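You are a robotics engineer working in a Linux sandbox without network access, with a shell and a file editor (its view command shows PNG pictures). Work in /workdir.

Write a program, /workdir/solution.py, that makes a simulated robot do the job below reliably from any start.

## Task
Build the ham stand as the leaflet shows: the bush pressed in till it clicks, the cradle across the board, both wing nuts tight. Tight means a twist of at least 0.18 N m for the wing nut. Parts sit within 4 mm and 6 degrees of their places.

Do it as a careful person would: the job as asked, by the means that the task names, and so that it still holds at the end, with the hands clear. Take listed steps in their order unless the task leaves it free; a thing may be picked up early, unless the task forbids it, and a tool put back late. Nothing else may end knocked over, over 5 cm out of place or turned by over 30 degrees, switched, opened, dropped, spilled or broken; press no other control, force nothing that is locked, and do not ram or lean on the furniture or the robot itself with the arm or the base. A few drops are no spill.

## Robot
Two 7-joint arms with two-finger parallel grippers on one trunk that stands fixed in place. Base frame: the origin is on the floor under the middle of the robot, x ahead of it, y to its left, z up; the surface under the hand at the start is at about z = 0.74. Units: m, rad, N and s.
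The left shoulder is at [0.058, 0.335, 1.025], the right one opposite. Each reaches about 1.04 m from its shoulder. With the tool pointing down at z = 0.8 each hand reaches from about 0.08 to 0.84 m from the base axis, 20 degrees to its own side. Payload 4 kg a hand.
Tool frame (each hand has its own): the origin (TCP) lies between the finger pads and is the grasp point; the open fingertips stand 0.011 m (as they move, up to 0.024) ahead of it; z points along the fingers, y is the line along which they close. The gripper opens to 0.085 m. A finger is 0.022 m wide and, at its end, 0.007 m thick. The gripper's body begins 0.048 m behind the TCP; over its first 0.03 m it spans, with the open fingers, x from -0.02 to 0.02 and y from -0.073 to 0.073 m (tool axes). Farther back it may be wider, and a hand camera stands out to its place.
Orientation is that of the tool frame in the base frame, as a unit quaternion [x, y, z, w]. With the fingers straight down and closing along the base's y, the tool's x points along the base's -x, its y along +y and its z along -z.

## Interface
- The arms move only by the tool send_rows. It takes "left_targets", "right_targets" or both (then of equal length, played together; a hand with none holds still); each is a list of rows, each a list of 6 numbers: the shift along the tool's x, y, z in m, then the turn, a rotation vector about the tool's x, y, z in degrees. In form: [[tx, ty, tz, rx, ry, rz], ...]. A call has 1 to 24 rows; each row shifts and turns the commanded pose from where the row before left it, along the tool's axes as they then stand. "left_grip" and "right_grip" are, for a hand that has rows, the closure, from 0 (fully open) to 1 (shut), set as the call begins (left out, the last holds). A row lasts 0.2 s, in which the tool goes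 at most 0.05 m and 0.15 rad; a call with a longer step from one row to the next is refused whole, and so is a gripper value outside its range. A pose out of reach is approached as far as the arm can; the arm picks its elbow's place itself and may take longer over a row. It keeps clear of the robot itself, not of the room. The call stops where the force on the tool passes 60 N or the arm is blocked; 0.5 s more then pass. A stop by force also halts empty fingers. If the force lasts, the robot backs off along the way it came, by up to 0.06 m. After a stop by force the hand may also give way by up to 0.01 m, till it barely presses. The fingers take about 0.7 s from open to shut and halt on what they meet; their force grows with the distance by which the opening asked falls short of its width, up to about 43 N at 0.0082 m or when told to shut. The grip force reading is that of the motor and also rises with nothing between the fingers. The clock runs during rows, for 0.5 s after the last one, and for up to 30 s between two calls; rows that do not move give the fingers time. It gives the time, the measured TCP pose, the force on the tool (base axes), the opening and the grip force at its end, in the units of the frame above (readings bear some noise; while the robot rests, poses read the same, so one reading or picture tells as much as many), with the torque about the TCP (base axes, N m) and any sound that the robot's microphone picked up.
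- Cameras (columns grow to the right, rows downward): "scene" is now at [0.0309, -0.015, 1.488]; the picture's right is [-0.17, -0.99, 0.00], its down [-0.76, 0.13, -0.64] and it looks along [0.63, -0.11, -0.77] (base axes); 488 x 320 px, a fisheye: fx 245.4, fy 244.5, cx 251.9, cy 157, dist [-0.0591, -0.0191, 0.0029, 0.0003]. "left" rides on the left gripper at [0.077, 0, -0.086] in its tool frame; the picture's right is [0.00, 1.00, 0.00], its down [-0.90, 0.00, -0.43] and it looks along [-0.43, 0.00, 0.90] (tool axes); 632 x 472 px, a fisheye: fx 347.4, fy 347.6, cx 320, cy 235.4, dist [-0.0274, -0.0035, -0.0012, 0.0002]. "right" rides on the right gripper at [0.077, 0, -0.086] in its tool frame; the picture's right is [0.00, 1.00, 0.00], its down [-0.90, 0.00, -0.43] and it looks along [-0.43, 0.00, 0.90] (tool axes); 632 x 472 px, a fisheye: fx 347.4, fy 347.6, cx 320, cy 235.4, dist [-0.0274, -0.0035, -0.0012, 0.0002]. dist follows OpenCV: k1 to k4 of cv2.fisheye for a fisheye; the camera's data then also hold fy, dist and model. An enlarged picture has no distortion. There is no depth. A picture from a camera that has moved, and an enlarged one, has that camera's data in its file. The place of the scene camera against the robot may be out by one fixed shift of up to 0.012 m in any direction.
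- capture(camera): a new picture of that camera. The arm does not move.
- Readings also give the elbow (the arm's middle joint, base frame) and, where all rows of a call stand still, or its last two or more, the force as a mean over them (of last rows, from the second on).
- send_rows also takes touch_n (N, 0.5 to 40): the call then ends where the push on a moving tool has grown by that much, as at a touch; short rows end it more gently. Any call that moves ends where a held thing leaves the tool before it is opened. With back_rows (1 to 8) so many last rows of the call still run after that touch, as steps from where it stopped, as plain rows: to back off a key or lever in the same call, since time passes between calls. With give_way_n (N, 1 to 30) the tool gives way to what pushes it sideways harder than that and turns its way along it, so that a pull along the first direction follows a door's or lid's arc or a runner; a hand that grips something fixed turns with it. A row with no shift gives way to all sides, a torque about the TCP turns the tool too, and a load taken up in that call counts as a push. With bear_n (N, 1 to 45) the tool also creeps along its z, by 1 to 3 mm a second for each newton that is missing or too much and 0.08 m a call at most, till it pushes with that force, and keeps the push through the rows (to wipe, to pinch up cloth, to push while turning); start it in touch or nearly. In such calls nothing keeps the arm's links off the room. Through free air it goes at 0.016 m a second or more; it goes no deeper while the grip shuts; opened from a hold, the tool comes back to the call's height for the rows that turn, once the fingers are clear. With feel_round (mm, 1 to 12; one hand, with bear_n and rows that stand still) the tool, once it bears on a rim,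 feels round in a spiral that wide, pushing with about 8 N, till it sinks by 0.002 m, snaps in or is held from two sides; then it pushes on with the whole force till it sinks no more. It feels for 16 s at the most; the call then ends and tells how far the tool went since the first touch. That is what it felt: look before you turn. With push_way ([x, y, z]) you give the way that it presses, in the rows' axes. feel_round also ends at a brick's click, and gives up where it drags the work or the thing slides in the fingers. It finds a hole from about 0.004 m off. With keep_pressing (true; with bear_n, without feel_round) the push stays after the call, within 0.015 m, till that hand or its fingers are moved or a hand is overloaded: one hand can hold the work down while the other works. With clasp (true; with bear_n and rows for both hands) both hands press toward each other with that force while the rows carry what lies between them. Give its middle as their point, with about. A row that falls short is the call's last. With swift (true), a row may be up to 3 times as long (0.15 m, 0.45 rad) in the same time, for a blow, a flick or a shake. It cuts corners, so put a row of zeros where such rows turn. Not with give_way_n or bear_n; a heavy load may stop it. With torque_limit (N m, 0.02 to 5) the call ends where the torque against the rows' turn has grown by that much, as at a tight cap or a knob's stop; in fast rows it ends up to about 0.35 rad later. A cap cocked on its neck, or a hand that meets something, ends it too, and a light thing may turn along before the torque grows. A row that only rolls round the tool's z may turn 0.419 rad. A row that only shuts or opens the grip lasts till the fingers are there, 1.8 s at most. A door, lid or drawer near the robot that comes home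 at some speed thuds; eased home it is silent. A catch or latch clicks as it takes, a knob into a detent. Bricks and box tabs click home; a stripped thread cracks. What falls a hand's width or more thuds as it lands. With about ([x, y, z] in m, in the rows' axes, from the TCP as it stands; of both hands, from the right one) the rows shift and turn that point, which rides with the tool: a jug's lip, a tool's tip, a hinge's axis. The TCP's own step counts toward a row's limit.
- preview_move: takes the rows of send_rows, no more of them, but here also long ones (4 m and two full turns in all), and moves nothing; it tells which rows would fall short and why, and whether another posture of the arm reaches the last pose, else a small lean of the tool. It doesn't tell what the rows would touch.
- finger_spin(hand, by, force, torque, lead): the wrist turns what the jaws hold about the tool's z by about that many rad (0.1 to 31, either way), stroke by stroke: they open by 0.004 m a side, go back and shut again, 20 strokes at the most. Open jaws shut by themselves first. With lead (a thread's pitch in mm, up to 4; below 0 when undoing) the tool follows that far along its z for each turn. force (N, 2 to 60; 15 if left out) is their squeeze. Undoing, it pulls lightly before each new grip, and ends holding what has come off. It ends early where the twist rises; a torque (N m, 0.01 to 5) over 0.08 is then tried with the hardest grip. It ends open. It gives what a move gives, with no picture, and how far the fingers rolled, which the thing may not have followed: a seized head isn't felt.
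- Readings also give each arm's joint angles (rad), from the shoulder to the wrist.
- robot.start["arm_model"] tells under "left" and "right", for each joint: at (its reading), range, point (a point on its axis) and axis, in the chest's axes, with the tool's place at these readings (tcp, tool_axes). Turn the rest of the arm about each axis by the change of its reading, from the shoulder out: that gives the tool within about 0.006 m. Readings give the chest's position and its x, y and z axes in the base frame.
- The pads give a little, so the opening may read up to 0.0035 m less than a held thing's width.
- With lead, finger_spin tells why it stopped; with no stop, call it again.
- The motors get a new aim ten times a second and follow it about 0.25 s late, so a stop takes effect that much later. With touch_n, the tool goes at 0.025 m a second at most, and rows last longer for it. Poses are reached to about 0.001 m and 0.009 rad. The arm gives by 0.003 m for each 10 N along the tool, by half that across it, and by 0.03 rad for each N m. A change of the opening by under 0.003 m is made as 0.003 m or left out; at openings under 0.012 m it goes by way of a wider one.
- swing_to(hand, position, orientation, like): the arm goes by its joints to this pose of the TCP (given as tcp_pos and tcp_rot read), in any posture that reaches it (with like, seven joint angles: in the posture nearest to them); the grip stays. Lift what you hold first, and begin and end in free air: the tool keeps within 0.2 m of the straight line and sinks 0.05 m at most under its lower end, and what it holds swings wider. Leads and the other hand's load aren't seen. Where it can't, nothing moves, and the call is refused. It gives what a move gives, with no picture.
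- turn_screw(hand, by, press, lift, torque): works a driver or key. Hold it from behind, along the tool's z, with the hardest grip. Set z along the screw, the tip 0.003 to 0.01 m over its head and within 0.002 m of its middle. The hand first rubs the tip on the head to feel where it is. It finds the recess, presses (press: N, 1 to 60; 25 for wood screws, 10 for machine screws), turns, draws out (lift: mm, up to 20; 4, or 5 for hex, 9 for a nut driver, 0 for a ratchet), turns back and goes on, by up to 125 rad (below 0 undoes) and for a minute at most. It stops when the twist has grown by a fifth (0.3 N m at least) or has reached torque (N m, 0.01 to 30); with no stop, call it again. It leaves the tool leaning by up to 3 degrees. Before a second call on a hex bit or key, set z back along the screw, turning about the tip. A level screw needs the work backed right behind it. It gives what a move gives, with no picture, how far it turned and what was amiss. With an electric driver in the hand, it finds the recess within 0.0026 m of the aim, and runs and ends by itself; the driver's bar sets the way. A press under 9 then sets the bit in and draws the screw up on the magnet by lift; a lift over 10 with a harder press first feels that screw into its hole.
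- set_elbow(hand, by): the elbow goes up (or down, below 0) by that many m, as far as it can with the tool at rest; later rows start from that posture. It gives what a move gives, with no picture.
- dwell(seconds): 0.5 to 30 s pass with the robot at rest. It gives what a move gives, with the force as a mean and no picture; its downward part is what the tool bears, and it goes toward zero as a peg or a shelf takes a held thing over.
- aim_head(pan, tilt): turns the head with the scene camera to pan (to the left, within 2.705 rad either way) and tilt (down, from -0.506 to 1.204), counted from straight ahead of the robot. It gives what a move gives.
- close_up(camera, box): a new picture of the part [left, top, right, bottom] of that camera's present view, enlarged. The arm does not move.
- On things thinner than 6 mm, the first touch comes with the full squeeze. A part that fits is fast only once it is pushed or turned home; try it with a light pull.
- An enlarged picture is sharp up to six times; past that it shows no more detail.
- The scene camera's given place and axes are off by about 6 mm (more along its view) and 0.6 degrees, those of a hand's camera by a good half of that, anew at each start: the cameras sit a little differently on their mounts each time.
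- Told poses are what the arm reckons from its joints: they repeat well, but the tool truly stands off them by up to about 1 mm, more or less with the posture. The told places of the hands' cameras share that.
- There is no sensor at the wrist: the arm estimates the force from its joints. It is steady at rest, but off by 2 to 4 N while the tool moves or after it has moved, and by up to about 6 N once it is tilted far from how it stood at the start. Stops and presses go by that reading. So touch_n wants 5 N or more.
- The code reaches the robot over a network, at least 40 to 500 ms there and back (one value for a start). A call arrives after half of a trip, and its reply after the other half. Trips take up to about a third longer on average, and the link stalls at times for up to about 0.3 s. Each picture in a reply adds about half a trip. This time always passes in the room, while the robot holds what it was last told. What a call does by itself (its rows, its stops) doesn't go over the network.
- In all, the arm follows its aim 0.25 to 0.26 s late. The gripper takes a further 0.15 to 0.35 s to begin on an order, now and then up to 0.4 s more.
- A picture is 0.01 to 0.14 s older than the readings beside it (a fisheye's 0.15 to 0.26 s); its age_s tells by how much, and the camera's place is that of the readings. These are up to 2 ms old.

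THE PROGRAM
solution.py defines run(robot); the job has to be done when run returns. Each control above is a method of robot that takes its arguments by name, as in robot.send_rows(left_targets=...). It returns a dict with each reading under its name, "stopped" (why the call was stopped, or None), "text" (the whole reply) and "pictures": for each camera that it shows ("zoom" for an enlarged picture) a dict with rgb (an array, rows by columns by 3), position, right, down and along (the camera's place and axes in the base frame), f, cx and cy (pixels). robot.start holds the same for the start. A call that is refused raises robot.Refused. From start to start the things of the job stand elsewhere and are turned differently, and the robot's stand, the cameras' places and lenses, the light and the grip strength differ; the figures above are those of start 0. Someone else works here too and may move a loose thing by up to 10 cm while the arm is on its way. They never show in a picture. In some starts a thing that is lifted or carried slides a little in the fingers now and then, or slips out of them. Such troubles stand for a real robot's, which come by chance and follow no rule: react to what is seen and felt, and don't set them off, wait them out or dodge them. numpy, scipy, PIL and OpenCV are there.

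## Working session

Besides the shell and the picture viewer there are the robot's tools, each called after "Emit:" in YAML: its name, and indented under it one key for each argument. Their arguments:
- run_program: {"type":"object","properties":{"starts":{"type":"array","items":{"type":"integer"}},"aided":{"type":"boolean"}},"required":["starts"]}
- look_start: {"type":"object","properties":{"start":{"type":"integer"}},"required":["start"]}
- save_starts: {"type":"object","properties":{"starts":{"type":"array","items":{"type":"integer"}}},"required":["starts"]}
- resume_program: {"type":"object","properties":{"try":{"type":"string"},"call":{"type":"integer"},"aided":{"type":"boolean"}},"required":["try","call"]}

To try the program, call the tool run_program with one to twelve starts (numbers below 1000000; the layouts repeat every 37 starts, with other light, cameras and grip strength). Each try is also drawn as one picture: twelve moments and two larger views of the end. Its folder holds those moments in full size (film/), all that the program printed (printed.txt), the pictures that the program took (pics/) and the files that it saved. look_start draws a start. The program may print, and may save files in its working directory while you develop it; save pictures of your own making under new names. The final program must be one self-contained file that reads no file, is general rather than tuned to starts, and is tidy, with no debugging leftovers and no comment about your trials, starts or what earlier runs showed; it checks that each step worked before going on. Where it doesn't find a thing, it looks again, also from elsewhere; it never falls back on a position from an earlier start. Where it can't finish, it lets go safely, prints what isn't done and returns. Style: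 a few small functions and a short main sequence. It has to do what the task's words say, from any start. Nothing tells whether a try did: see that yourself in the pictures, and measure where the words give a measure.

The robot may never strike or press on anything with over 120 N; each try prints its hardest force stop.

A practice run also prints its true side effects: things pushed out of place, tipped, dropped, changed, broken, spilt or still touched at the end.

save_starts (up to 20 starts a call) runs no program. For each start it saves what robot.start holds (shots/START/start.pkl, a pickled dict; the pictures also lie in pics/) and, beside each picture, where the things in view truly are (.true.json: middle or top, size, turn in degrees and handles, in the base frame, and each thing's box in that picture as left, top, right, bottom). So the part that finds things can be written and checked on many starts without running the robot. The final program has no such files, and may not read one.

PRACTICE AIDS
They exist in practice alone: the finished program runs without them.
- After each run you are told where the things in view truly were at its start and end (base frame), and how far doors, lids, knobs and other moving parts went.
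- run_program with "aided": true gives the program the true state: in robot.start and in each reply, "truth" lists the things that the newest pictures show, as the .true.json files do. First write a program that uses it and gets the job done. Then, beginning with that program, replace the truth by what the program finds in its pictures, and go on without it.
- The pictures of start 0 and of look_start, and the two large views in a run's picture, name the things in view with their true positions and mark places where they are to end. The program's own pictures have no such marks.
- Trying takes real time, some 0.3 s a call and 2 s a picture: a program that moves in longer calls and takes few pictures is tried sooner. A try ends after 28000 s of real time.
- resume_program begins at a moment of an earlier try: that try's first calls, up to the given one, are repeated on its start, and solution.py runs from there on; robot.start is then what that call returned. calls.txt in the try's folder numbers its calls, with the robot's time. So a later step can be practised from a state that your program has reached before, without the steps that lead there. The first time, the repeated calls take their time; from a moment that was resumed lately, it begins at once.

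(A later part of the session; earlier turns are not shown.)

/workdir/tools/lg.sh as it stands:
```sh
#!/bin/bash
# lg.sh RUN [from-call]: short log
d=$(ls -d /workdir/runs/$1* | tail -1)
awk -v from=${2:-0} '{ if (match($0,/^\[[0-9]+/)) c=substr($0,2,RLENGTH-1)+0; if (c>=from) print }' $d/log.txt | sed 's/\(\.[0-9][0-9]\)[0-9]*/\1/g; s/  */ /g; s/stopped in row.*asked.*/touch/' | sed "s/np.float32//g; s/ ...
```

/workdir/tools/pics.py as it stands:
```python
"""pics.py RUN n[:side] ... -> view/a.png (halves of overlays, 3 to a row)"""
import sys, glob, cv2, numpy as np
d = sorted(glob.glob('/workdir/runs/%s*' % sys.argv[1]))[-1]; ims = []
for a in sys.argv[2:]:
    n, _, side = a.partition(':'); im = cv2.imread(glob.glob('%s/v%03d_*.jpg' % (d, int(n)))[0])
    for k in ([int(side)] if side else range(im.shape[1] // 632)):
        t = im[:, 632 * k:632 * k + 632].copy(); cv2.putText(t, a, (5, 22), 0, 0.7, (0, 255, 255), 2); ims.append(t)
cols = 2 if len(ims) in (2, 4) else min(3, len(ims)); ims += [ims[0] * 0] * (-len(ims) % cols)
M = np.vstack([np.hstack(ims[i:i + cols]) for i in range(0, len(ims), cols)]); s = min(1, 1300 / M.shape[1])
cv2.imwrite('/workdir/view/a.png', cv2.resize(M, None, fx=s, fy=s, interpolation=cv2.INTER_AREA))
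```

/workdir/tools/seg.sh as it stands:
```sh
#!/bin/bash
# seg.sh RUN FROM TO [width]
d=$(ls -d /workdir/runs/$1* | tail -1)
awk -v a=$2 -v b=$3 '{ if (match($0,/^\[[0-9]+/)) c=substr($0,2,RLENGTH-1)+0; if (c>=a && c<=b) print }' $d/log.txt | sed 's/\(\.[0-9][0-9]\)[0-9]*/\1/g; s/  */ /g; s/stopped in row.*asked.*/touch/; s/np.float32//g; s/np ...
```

View /workdir/view/a.png

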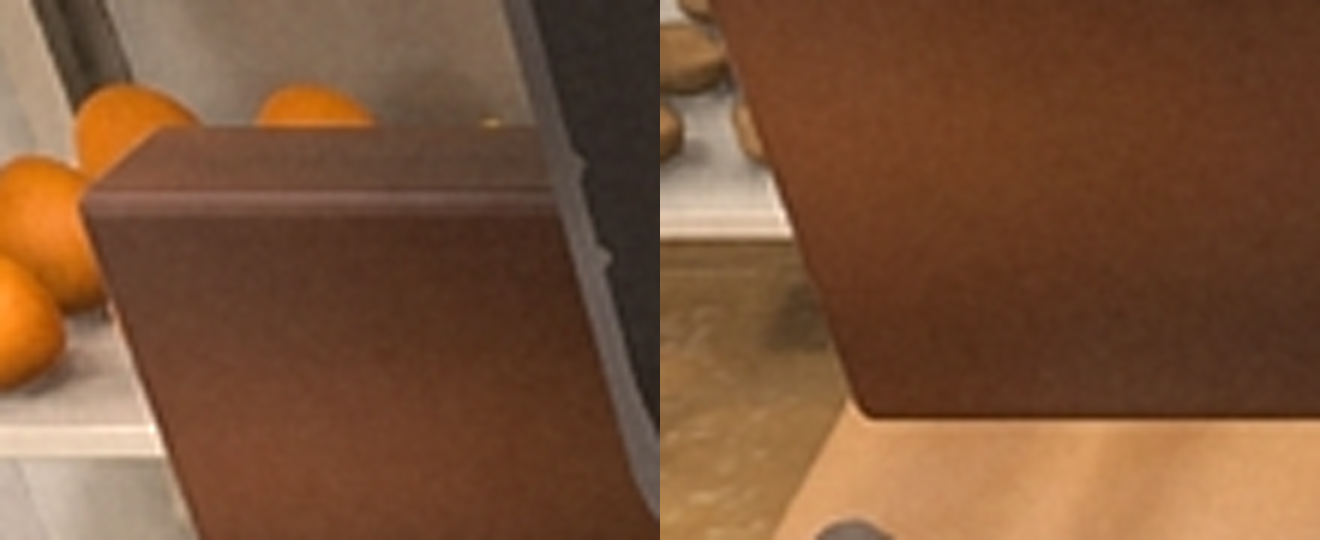

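```bash
cd /workdir && tools/seg.sh 033_start6 114 390 120 | grep -v "worth dish 0.[0-4]" | head -120
```

```text
[114 194s] v071 measure cradle match 0.94 moved [0.07 -0.02 -0.48] [-0. -0.01 0.07] at [686.3 -293.2 744.]
[114 194s] ground 0.94 0.55
[114 194s] STATE dish ['674', '510'] cpu 89
[114 194s] plan dish right 56 221 True 2.19 15.01 15.00
[122 209s] v072 measure dish match 0.80 moved [-1.87 0.73 -0.12] [0.02 -0.02 -0.1] at [496.6 -275. 745.8]
[125 214s] gripped 55.90 56 [0.25 0.03 -0.14 -0.26 -0.18 0.45] [1.7 -0.1 0.]
[127 219s] STOP swing_to stopped (right hand): the held thing left the tool; the commanded pose is now the measured one
[127 219s] TROUBLE the dish slipped
[137 233s] v073 measure dish match 0.25 moved [13.9 3.91 -2.81] [0.29 -0.23 7.71] at [578.1 -140.5 812.3]
[140 240s] worth dish 0.91 [560.09 -168.53 745.09]
[142 243s] v074 measure dish match 0.82 moved [-0.68 -0.31 1.82] [0.13 0.12 -0.46] at [559.4 -168.8 746.9]
[142 243s] cand dish 0.82 0.56 [559.39 -168.82 756.87]
[145 246s] v075 measure dish match 0.72 moved [2.3 1.07 13.47] [0.01 -0.01 1.05] at [561.7 -167.7 760.4]
[145 246s] ground 0.71 17.24
[145 246s] worth dish 0.85 [557.8 -167.81 758.93]
[145 246s] worth dish 0.58 [559.71 -164.69 745.48]
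[147 248s] v076 measure dish match 0.80 moved [0.25 -1.44 -2.51] [0.04 0.19 -10.1] at [559.9 -166.1 743.]
[147 248s] cand dish 0.80 0.27 [559.93 -166.13 752.92]
[147 248s] worth dish 0.55 [561.17 -164.79 759.31]
[149 249s] v077 measure dish match 0.79 moved [-1.21 -1.31 -16.38] [-0.13 0.19 -10.21] at [559.9 -166.1 742.9]
[149 249s] cand dish 0.79 0.27 [559.92 -166.13 752.88]
[149 249s] worth dish 0.54 [560.74 -163.9 746.]
[152 253s] worth dish 0.90 [558.01 -172.58 748.47]
[152 253s] worth dish 0.89 [561.08 -169.74 761.97]
[152 253s] worth dish 0.63 [576.93 113.05 770.52]
[154 255s] v078 measure dish match 0.85 moved [-1.46 6.2 -11.39] [-0.42 0.03 1.97] at [575.5 119.2 759.1]
[154 255s] cand dish 0.85 0.76 [575.47 119.18 769.09]
[157 258s] v079 measure dish match 0.85 moved [-0.31 0.77 -1.06] [0.01 -0. -0.55] at [575.2 120. 758.1]
[157 258s] ground 0.85 -0.92
[157 258s] STATE dish ['674', '565'] cpu 99
[157 258s] plan dish left 56 185 True 1.74 0.01 0.00
[166 272s] v080 measure dish match 0.62 moved [0.75 3.61 -4.99] [0.01 0. 0.51] at [575.9 123.6 753.1]
[169 279s] gripped 0.00 56 [-0.54 0.11 -1.13 -0.32 0.01 -0.33] [1.1 1.6 2.4]
[171 282s] TROUBLE the fingers missed the dish
[179 293s] v081 measure dish match 0.66 moved [-5.74 0.23 -5.07] [-0.01 0.03 0.2] at [570.2 123.8 748.]
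[179 293s] STATE dish ['674', '466'] cpu 104
[179 293s] plan dish left 56 0 True inf 179.97 180.00
[179 293s] TROUBLE no hand gets at the dish
[187 310s] v082 measure dish match 0.56 moved [5.73 9.45 -1.83] [0.01 -0.03 -0.28] at [575.9 133.2 746.2]
[199 332s] worth dish 0.55 [542.78 167.34 764.37]
[201 335s] v083 measure dish match 0.37 moved [0.96 0.27 -1.33] [-0.67 2.96 3.09] at [543.2 167.5 763.]
[201 335s] cand dish 0.37 0.72 [543.23 167.51 772.98]
[201 335s] worth dish 0.54 [589.57 132.95 766.6]
[203 337s] v084 measure dish match 0.71 moved [-2.14 -1.79 -7.36] [0.41 0.12 0.22] at [587.4 131.2 759.2]
[203 337s] cand dish 0.71 0.55 [587.41 131.24 769.19]
[206 340s] v085 measure dish match 0.59 moved [-0.34 -3.43 -0.13] [-0. 0.01 -0.42] at [587.1 127.8 759.1]
[206 340s] ground 0.58 0.10
[206 340s] worth dish 0.54 [635.92 7.94 772.04]
[208 343s] v086 measure dish match 0.41 moved [-3. -1.77 -5.36] [0.73 -1.07 -0.08] at [633.1 6.3 766.7]
[208 343s] cand dish 0.40 0.33 [633.11 6.3 776.63]
[215 358s] worth dish 0.91 [556.58 -170.48 754.87]
[215 358s] worth dish 0.86 [556.88 -168.98 760.84]
[215 358s] worth dish 0.72 [560.67 -178.11 742.86]
[215 358s] worth dish 0.63 [566.29 -173.92 762.69]
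[215 358s] worth dish 0.53 [556.28 -171.98 764.04]
[222 374s] worth dish 0.83 [564.22 -174.02 747.63]
[222 374s] worth dish 0.79 [565.09 -175.99 744.58]
[224 376s] v087 measure dish match 0.97 moved [3.43 3.28 6.64] [3.72 -10.34 5.06] at [570.3 -172. 751.4]
[224 376s] cand dish 0.97 0.19 [568.43 -172.67 761.18]
[224 376s] worth dish 0.74 [558.65 -168.29 771.77]
[224 376s] worth dish 0.68 [566.9 -172.81 742.67]
[224 376s] worth dish 0.68 [572.77 -179.76 748.32]
[224 376s] worth dish 0.68 [560.47 -169.5 766.82]
[224 376s] worth dish 0.63 [567.37 -174.78 763.27]
[224 376s] worth dish 0.62 [558.91 -170.79 769.46]
[231 390s] worth dish 0.82 [547.23 -173.65 749.98]
[231 390s] worth dish 0.82 [548.69 -173.55 751.9]
[231 390s] worth dish 0.52 [551.21 -160.05 749.92]
[239 405s] worth dish 0.84 [557.82 -161.83 749.78]
[239 405s] worth dish 0.50 [555.89 -163.67 750.15]
[243 412s] worth dish 0.52 [539.04 292.7 754.39]
[247 422s] worth dish 0.58 [565.67 -162.41 754.95]
[251 430s] worth dish 0.51 [612.89 292.45 754.31]
[255 441s] worth dish 0.85 [543.44 -161.15 746.7]
[255 441s] worth dish 0.78 [543.67 -159.82 746.41]
[255 441s] worth dish 0.72 [539.95 -155.61 740.1]
[255 441s] worth dish 0.55 [546.95 -151.7 747.26]
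[263 458s] worth dish 0.54 [573.92 -520.71 745.48]
[265 460s] v088 measure dish match 0.64 moved [-2.43 -0.98 -5.88] [-0.16 0.14 0.18] at [571.5 -521.7 739.6]
[265 460s] cand dish 0.63 0.71 [571.46 -521.73 749.56]
[281 492s] STATE dish ['741', '692'] cpu 142
[296 525s] worth dish 0.51 [624.54 -30.59 744.63]
[296 525s] worth dish 0.50 [629.28 -10.84 771.02]
[298 527s] v089 measure dish match 0.67 moved [-4.69 -15.97 -21.84] [-0.91 0.87 -0.07] at [624.4 -27. 749.2]
[298 527s] cand dish 0.66 0.06 [624.76 -26.79 759.13]
[301 532s] worth dish 0.89 [558.99 -174.44 748.65]
[301 532s] worth dish 0.83 [561.91 -171.39 762.36]
[301 532s] worth dish 0.68 [577.11 112.51 768.84]
[303 535s] v090 measure dish match 0.77 moved [-0.33 4.85 -9.84] [-0.47 -0.05 0.12] at [576.8 117.3 759.]
[303 535s] cand dish 0.76 0.65 [576.79 117.28 768.96]
[306 539s] v091 measure dish match 0.61 moved [-0.42 1.63 -2.44] [0.01 -0. 0.39] at [576.4 118.9 756.6]
[306 539s] ground 0.61 -2.44
[306 539s] worth dish 0.65 [561.11 -176.43 747.45]
[308 542s] v092 measure dish match 0.85 moved [3.07 2.24 0.68] [-0.19 -1.17 5.62] at [564.4 -174.2 748.1]
[308 542s] cand dish 0.84 0.52 [564.38 -174.22 758.08]
[311 546s] v093 measure dish match 0.70 moved [-4.76 1.72 -10.] [0.02 0. -2.39] at [559.6 -172.5 738.1]
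[311 546s] ground 0.69 -5.02
[311 546s] worth dish 0.56 [577.32 122.26 752.72]
[313 549s] v094 measure dish match 0.63 moved [0.69 -2.86 6.25] [-0.98 -0.25 0.56] at [578. 119.2 759.]
[313 549s] cand dish 0.62 0.82 [578.04 119.23 768.93]
[313 549s] worth dish 0.53 [557.18 -173.98 745.15]
[319 560s] worth dish 0.85 [563.82 -173.37 747.67]
[319 560s] worth dish 0.82 [569.26 -177.38 755.08]
[319 560s] worth dish 0.76 [558.44 -169.42 770.25]
[319 560s] worth dish 0.73 [573.52 -178.86 746.88]
[319 560s] worth dish 0.71 [566.05 -172.07 744.73]
[319 560s] worth dish 0.69 [559.7 -170.8 767.67]
[321 563s] v095 measure dish match 0.76 moved [7.77 -2.21 -24.66] [1.75 2.37 2.88] at [567.1 -172.7 743.]
[321 563s] cand dish 0.76 0.48 [567.06 -172.7 752.96]
[324 566s] v096 measure dish match 0.64 moved [-0.12 -3.73 -0.14] [0. 0.01 -0.74] at [566.9 -176.4 742.9]
[324 566s] ground 0.63 -0.28
[324 566s] worth dish 0.67 [559.59 -169.68 768.06]
[324 566s] worth dish 0.67 [581.82 -181.27 736.21]
[324 566s] worth dish 0.60 [556.78 -172.73 769.92]
[324 566s] worth dish 0.50 [574.4 123.94 748.7]
[326 570s] v097 measure dish match 0.84 moved [-10.49 -4.08 12.68] [-1.36 1.45 3.25] at [563.6 119.6 761.4]
[326 570s] cand dish 0.84 0.38 [563.64 119.63 771.33]
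[333 583s] worth dish 0.83 [548.11 -172.96 751.45]
[333 583s] worth dish 0.80 [547.66 -174.2 750.61]
[333 583s] worth dish 0.78 [547.64 -174.16 751.02]
```

```bash
cd /workdir && tools/seg.sh 033_start6 340 390 120 | grep -v "worth dish" ; python3 tools/pics.py 033_start6 74:0 75:0 75:1 79:0 87:0 92:0
```

```text
[343 602s] v098 measure dish match 0.82 moved [0.43 -3.09 8.24] [1.1 -2.43 -0.] at [558.6 -164.8 758.9]
[343 602s] cand dish 0.81 0.64 [558.58 -164.81 768.81]
[346 605s] v099 measure dish match 0.84 moved [0.36 -2.78 11.91] [-0.24 -7.14 -1.67] at [560.2 -167.6 770.8]
[346 605s] ground 0.84 2.05
[346 605s] plan dish right 56 209 True 2.18 9.36 15.00
[354 620s] v100 measure dish match 0.73 moved [5.27 -2.44 -2.73] [0.34 7.13 0.1] at [564.2 -170. 768.]
[357 626s] gripped 56.20 56 [0.06 -0.12 0.11 -0.1 0.05 0.12] [1.8 -1.7 1.1]
[362 634s] v101 load dish match 0.82 moved [0.12 1.16 2.84] [-1.27 -0.24 -0.1] at [575.8 129.9 789.9] ((0.82), (65.10)) 
[369 647s] v102 load dish match 0.68 moved [1.34 1.25 -0.01] [-3.98 -1.18 -0.58] at [577.3 130.5 789.9] ((0.68), (94.85)
[369 647s] v103 board board match 0.77 moved [-0.71 -1.49 0.54] [0.1 -0.05 0.23] at [575.2 117.1 767.5]
[371 652s] peck [0. 0. 0.] [1.23 0.07 6.71 -0.11 0.08 -0.24] [1.6 -1.3 1.7] touch
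[376 658s] peck [0. 0. 0.] [0.74 1.13 5.98 0.64 -0.21 0.03] [1.7 -2.1 0.4] touch
[379 662s] peck [0. 0. 0.] [-0.14 0.4 6.34 0.15 -0.06 0.15] [0.2 -1.5 1.8] touch
[382 665s] peck [0.15 -0.6 0.] [0.74 -0.38 1.3 -0.2 -0.13 -0.44] [-0.1 -2.1 4.5] None
[383 666s] down [0.88 -0.3 1.02 -0.03 -0.63 -0.36] [-1.2 -4. 9.5] None
[390 674s] v104 seated dish match 0.94 moved [0.7 2.43 1.85] [0.64 -0.7 -0.09] at [576. 129.6 762.9]
[390 674s] STATE bush ['741', '635'] cpu 173
[390 674s] plan bush right 30 293 True 3.66 0.00 0.00
```

View /workdir/view/a.png

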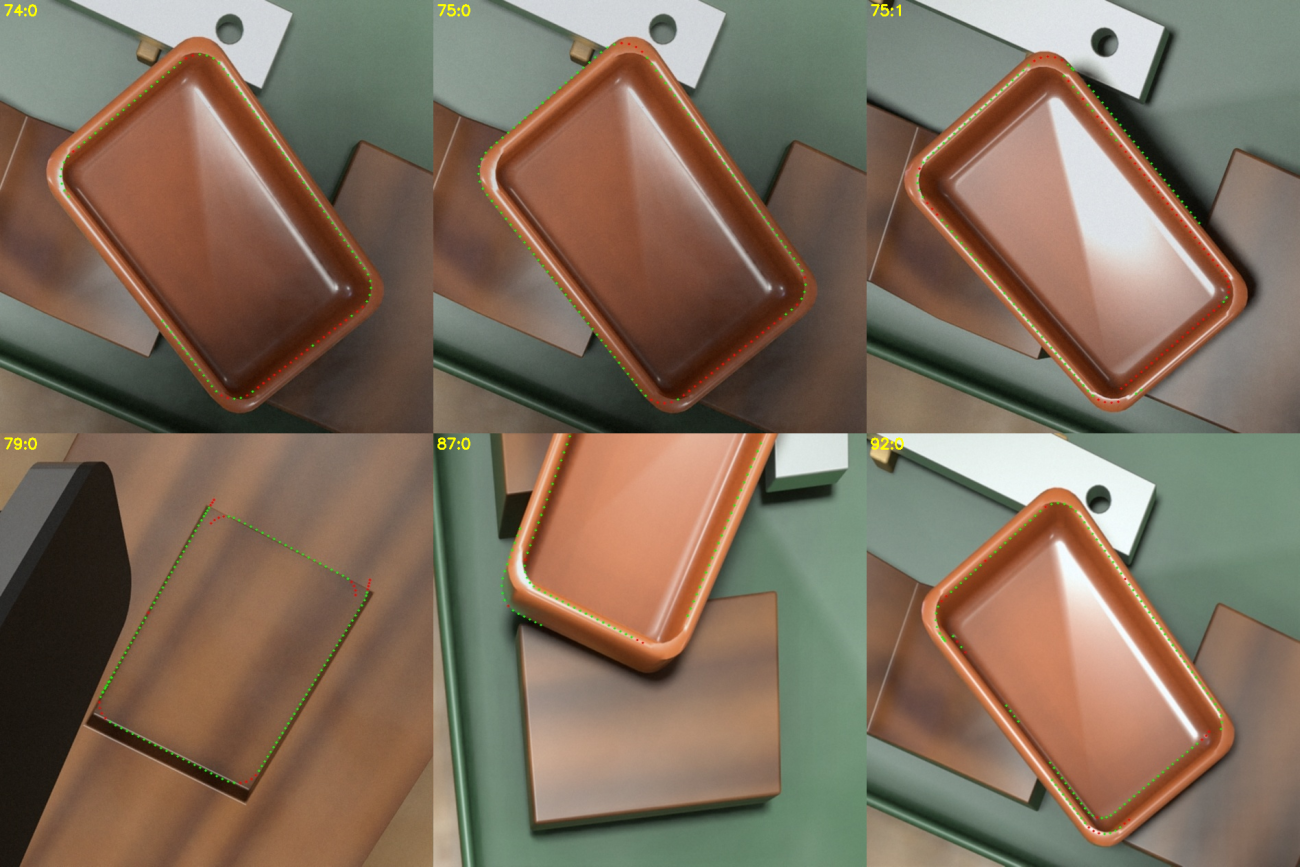

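```bash
cd /workdir && tools/lg.sh 033_start6 960 200 | awk -F'[][ ]' '$2<=992' | grep -v "^ " | cut -c1-200; tools/seg.sh 033_start6 1233 1310 130; echo; tools/seg.sh 033_start4 1093 1145 130
```

```text
[966 1707s] v194 load sleeve match 0.81 moved [-0.17 0.32 0.36] [-0.15 0.51 -0.01] at [ 533.1 253.7 1004. ] ((0.80), (55.70)) ((0.78), (53.75))
[966 1707s] v195 bearer upright match 0.88 moved [-2.88 1.22 -2.05] [ 0.4 0.27 -0.77] at [532.1 253.6 751.4]
[966 1707s] span 0.00 [[-0.92 0.99 0.42]]
[969 1713s] peck [0. 0. 0.] [-0.25 0.28 43.48 -0.05 -0.04 0. ] [1. 1.2 2.5] None
[970 1715s] slide [-0.68 0.18 3.78 -0.05 -0.15 0.01] [2.4 0.8 2.2] None
[971 1716s] down [-0.28 0.65 0.68 0.06 -0.15 0.01] [ 1.8 -2. 9.5] None
[977 1723s] TROUBLE the right arm was held up
[978 1726s] STATE sleeve ['770', '630'] cpu 306
[978 1726s] plan sleeve left 15 307 True 0.57 0.17 0.00
[979 1728s] swing right [1.99 0.46 1. 1.57 0.29 0.55 2.27] [ 0.66 0.32 1.26 1.57 -0.31 1.48 2.19]
[980 1733s] swing left [ 0.68 0.54 0.95 1.26 -0.42 1.59 0.2 ] [ 0.64 0.5 0.81 1.34 -0.36 1.45 1.72]
[988 1744s] v196 measure sleeve match 0.92 moved [1.2 1.02 0.05] [ 0.15 0.06 -0.66] at [531.2 255.4 934.2]
[988 1744s] swing left [ 0.58 0.6 0.81 1.24 -0.42 1.48 1.76] [ 0.64 0.5 0.81 1.34 -0.36 1.44 1.73]
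[992 1750s] gripped 14.10 15 [-0.59 -0.17 0.03 -0. 0.16 0.26] [ 2.2 -0.1 2.8]
[1233 2208s] v240 nut wing nut match 0.93 moved [0.06 0.14 0.07] [-0.13 -0.04 -7.02] at [620.2 255.2 972.4]
[1233 2208s] v241 bar bar match 0.93 moved [0.44 0.72 0.93] [-0.39 -0.06 0.2] at [574.8 254.7 971.9] 0.57
[1233 2208s] STATE wing nut ['770', '633'] cpu 349
[1233 2208s] plan wing nut right 37 966 True 6.44 45.00 45.00
[1241 2220s] v242 measure wing nut match 0.93 moved [0.17 3.35 0.86] [-15.78 -1.9 -0.66] at [377. -216.9 752.7]
[1241 2220s] v243 measure wing nut match 0.92 moved [0.12 3.34 0.84] [-32.43 -4.07 -0.82] at [377. -216.8 752.7]
[1241 2220s] v244 measure wing nut match 0.93 moved [-0.15 3.34 0.67] [0. 0. 0.45] at [376.7 -217.1 752.5]
[1241 2220s] v245 measure wing nut match 0.66 moved [-8.86 2. 0.57] [0. -0.01 0.7] at [387.4 -215.4 752.4]
[1241 2220s] v246 measure wing nut match 0.72 moved [-8.26 2.2 0.93] [-0. 0. -0.29] at [388. -215.4 752.7]
[1241 2220s] v247 measure wing nut match 0.72 moved [-8.22 2.15 0.95] [0. 0. 0.03] at [388. -215.4 752.7]
[1241 2220s] STATE wing nut ['770', '633'] cpu 355
[1241 2220s] plan wing nut right 37 616 True 6.69 30.00 60.00
[1248 2241s] v248 measure wing nut match 0.98 moved [0.76 0.13 -1.56] [0. 0. 0.15] at [377.8 -216.8 751.1]
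[1248 2241s] v249 measure wing nut match 0.84 moved [0.74 0.1 -1.59] [-0. -0. 0.21] at [377.8 -216.8 751.1]
[1248 2241s] v250 measure wing nut match 0.71 moved [0.7 0.22 -1.74] [-0. 0. -0.04] at [377.7 -216.6 750.9]
[1248 2241s] v251 measure wing nut match 0.56 moved [-7.56 -1.8 -1.74] [-0. 0. 2.16] at [388.8 -215.8 750.9]
[1248 2241s] v252 measure wing nut match 0.55 moved [-7.71 -1.32 -1.74] [-0. 0. 0.96] at [388.7 -215.5 750.9]
[1248 2241s] v253 measure wing nut match 0.55 moved [-7.73 -1.4 -1.7] [-0. 0. 1.18] at [388.7 -215.5 750.9]
[1251 2253s] gripped 11.10 37 [0.59 -0.51 -4.36 -0.34 0.22 0.05] [4.3 -0.7 3.3]
[1253 2256s] TROUBLE the fingers missed the wing nut
[1263 2273s] v254 measure wing nut match 0.76 moved [-8.47 7.96 1.81] [1.3 1.66 24.51] at [370.7 -212.7 753.1]
[1263 2273s] v255 measure wing nut match 0.83 moved [-8.55 7.75 1.65] [-14.08 -4.45 25.3] at [370.7 -213. 752.8]
[1263 2273s] v256 measure wing nut match 0.42 moved [-9.62 5.92 -0.28] [-0. 0. 0.91] at [368.2 -211. 750.8]
[1263 2273s] v257 measure wing nut match 0.28 moved [-4.94 -4.5 -0.11] [0. 0. 3.21] at [392.2 -218.1 751.]
[1263 2273s] v258 measure wing nut match 0.32 moved [-5.16 -3.3 0.] [0. 0. 4.42] at [391.9 -216.7 751.1]
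[1263 2273s] v259 measure wing nut match 0.33 moved [-4.56 -3.16 -0.05] [-0. -0. -8.49] at [392.7 -218.8 751.]
[1263 2273s] STATE wing nut ['770', '633'] cpu 374
[1263 2273s] plan wing nut left 11 528 False 20.08 32.00 15.00
[1271 2297s] v260 measure wing nut match 0.85 moved [-0.7 -1.15 -0.36] [0.01 0. 2.91] at [370.3 -214.6 752.4]
[1271 2297s] v261 measure wing nut match 0.86 moved [-0.75 -1.14 -0.33] [-12.5 -8.57 3.05] at [370.3 -214.6 752.4]
[1271 2297s] v262 measure wing nut match 0.87 moved [-0.75 -1.12 -0.34] [-26.4 -18.24 2.8] at [370.3 -214.6 752.4]
[1271 2297s] v263 measure wing nut match 0.47 moved [-7.59 -6.47 -0.89] [0. -0. 2.02] at [379.4 -208.6 751.8]
[1271 2297s] v264 measure wing nut match 0.54 moved [-7.77 -6.15 -0.36] [23.28 15.92 2.08] at [379.2 -208.2 752.3]
[1271 2297s] v265 measure wing nut match 0.50 moved [-7.81 -6.07 -0.39] [0. -0. 2.09] at [379.2 -208.2 752.3]
[1274 2310s] gripped 11.10 11 [-0.09 0.12 -1.11 0.13 0.12 -0.01] [1.1 0.4 2.3]
[1279 2320s] v266 load wing nut match 0.93 moved [-0.27 0.01 0.34] [-0.11 -1.12 -2.36] at [426. 40.3 783.2] ((0.89), (63.85)) ((0.
[1283 2326s] STATE wing nut ['770', '633'] cpu 386
[1283 2326s] plan wing nut right 37 1122 True 5.45 0.15 90.00
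[1293 2340s] v267 measure wing nut match 0.91 moved [2.15 2.11 -0.7] [-0.02 15.68 0.69] at [427.3 41.3 748.1]
[1293 2340s] v268 measure wing nut match 0.92 moved [2.13 2.22 -0.9] [-0. -0. 1.09] at [427.2 41.4 747.9]
[1293 2340s] v269 measure wing nut match 0.91 moved [2.15 2.11 -0.72] [-0.39 32.61 0.66] at [427.3 41.3 748.]
[1293 2340s] v270 measure wing nut match 0.54 moved [2.05 10.85 -1.] [-0. -0. 0.81] at [427.5 30.5 747.8]
[1293 2340s] v271 measure wing nut match 0.54 moved [2.06 10.84 -1.] [-0. 0. 0.69] at [427.5 30.5 747.8]
[1293 2340s] v272 measure wing nut match 0.54 moved [2.03 10.87 -1.04] [-0. -0. 0.84] at [427.5 30.5 747.7]
[1294 2351s] STATE wing nut ['770', '633'] cpu 396
[1294 2351s] plan wing nut right 37 603 True 6.63 0.30 90.00
[1301 2366s] v273 measure wing nut match 0.92 moved [0.16 -1.85 -0.3] [0. -0. 0.14] at [427.5 39.5 747.8]
[1301 2366s] v274 measure wing nut match 0.73 moved [0.46 -1.91 -0.45] [0. 0. 2.11] at [427.4 39.4 747.6]
[1301 2366s] v275 measure wing nut match 0.91 moved [0.12 -1.72 -0.02] [-0.35 32.9 0.24] at [427.4 39.6 748.1]
[1301 2366s] v276 measure wing nut match 0.30 moved [0.44 -6.27 -0.53] [-0. -0. -0.52] at [428. 15.5 747.5]
[1301 2366s] v277 measure wing nut match 0.37 moved [0.21 -4.27 -0.13] [0. -0. -0.87] at [427.7 17.5 747.9]
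[1301 2366s] v278 measure wing nut match 0.35 moved [1.09 -5.14 -2.13] [0. 0. 4.84] at [429.5 16.6 745.9]
[1304 2379s] gripped 37.40 37 [-0.09 0.19 -0.94 -0.14 0. -0.09] [2.2 -0.6 -0.8]
[1309 2396s] v279 load wing nut match 0.94 moved [0.12 -0.2 0.14] [-0.27 -0.21 -0.08] at [530.3 253.1 1009.3] ((0.94), (141.60)) (

[1093 2330s] v244 nut wing nut match 0.90 moved [-0.39 0.2 -0.67] [0.01 -0.07 -8.02] at [669. 204.9 971.9]
[1093 2330s] v245 bar bar match 0.95 moved [-0.51 0.79 -0.84] [0.25 0.21 0.23] at [624.2 204.8 971.6] 0.31
[1093 2330s] STATE wing nut ['719', '599'] cpu 338
[1093 2330s] plan wing nut right 37 929 True 10.83 15.00 75.00
[1102 2349s] v246 measure wing nut match 0.94 moved [-0.13 3.42 0.55] [-14.43 -8.53 -0.24] at [471.2 -191.6 752.6]
[1102 2349s] v247 measure wing nut match 0.95 moved [-0.1 3.45 0.5] [-28.84 -17.17 -0.02] at [471.2 -191.5 752.6]
[1102 2349s] v248 measure wing nut match 0.95 moved [0.26 3.71 -0.09] [0. -0. -0.13] at [471.5 -191.3 751.9]
[1102 2349s] v249 measure wing nut match 0.58 moved [7.95 8.05 -0.38] [-0. 0. -0.35] at [462.2 -196.6 751.6]
[1102 2349s] v250 measure wing nut match 0.61 moved [8.05 7.97 -0.44] [-0. 0. -1.06] at [462.2 -196.6 751.6]
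[1102 2349s] v251 measure wing nut match 0.57 moved [7.9 8.16 -0.4] [-0. 0. 0.21] at [462.2 -196.6 751.6]
[1102 2349s] STATE wing nut ['719', '599'] cpu 349
[1102 2349s] plan wing nut right 11 523 False 18.53 28.00 45.00
[1110 2373s] v252 measure wing nut match 0.92 moved [0.41 -1.97 -1.08] [0. -0. 0.47] at [471.5 -193.5 751.5]
[1110 2373s] v253 measure wing nut match 0.79 moved [0.35 -1.97 -1.2] [0. -0. 0.79] at [471.4 -193.4 751.4]
[1110 2373s] v254 measure wing nut match 0.94 moved [0.45 -1.94 -0.69] [-28.05 -17.25 0.08] at [471.6 -193.5 752.1]
[1110 2373s] v255 measure wing nut match 0.44 moved [7.88 2.17 -1.24] [0. -0. -0.05] at [462. -199.1 751.3]
[1110 2373s] v256 measure wing nut match 0.47 moved [7.88 2.18 -1.25] [0. -0. 0.27] at [462. -199.1 751.3]
[1110 2373s] v257 measure wing nut match 0.50 moved [7.72 2.49 -0.65] [0. -0. 0.16] at [461.8 -198.8 751.9]
[1113 2387s] gripped 10.70 11 [1.14 -0.19 -0.02 -0.22 -0.09 0.07] [1.2 -1.8 2.2]
[1117 2392s] v258 load wing nut match 0.96 moved [-0.02 0.46 -4.26] [0.63 -0.95 0.2] at [483.6 35.7 779.] ((0.94), (40.23)) ((0.95
[1122 2402s] STATE wing nut ['719', '599'] cpu 361
[1122 2402s] plan wing nut right 37 1131 True 6.62 0.09 90.00
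[1131 2419s] v259 measure wing nut match 0.94 moved [-0.84 -0.48 3.1] [13.94 7.91 0.] at [482.1 34.3 748.9]
[1131 2419s] v260 measure wing nut match 0.94 moved [-0.86 -0.48 3.1] [28.53 16.45 0.01] at [482.1 34.3 748.9]
[1131 2419s] v261 measure wing nut match 0.94 moved [-1.07 -0.59 2.5] [-0. -0. -0.21] at [481.9 34.2 748.3]
[1131 2419s] v262 measure wing nut match 0.33 moved [-3.57 -2.18 1.76] [-0. -0. -0.19] at [462.4 22.9 747.6]
[1131 2419s] v263 measure wing nut match 0.31 moved [-2.98 -2.96 1.75] [0. 0. 5.49] at [463.5 21.3 747.6]
[1131 2419s] v264 measure wing nut match 0.54 moved [6.64 3.8 3.26] [26.2 13.9 0.] at [472.6 28.9 748.9]
[1131 2419s] STATE wing nut ['719', '599'] cpu 370
[1131 2419s] plan wing nut left 37 738 True 6.38 0.30 90.00
[1140 2445s] v265 measure wing nut match 0.89 moved [-1.03 -0.92 -0.65] [-0. -0. -0.53] at [481.1 33.3 748.3]
[1140 2445s] v266 measure wing nut match 0.90 moved [-0.77 -0.8 0.1] [13.94 7.98 -0.22] at [481.3 33.5 749.]
[1140 2445s] v267 measure wing nut match 0.88 moved [-0.77 -0.81 0.1] [28.45 16.35 -0.28] at [481.3 33.5 749.]
[1140 2445s] v268 measure wing nut match 0.36 moved [-2.91 -2.05 0.13] [0. -0. 0.11] at [462.2 22.5 749.]
[1140 2445s] v269 measure wing nut match 0.36 moved [-3.02 -2.22 -0.16] [-0. 0. -0.7] at [462. 22.4 748.7]
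[1140 2445s] v270 measure wing nut match 0.31 moved [-2.57 -3.17 -0.63] [0. 0. 5.36] at [463. 20.6 748.3]
[1143 2460s] gripped 37.20 37 [0.17 0.18 -1.13 -0.19 0.03 0.07] [0.6 -0.4 2.2]
```

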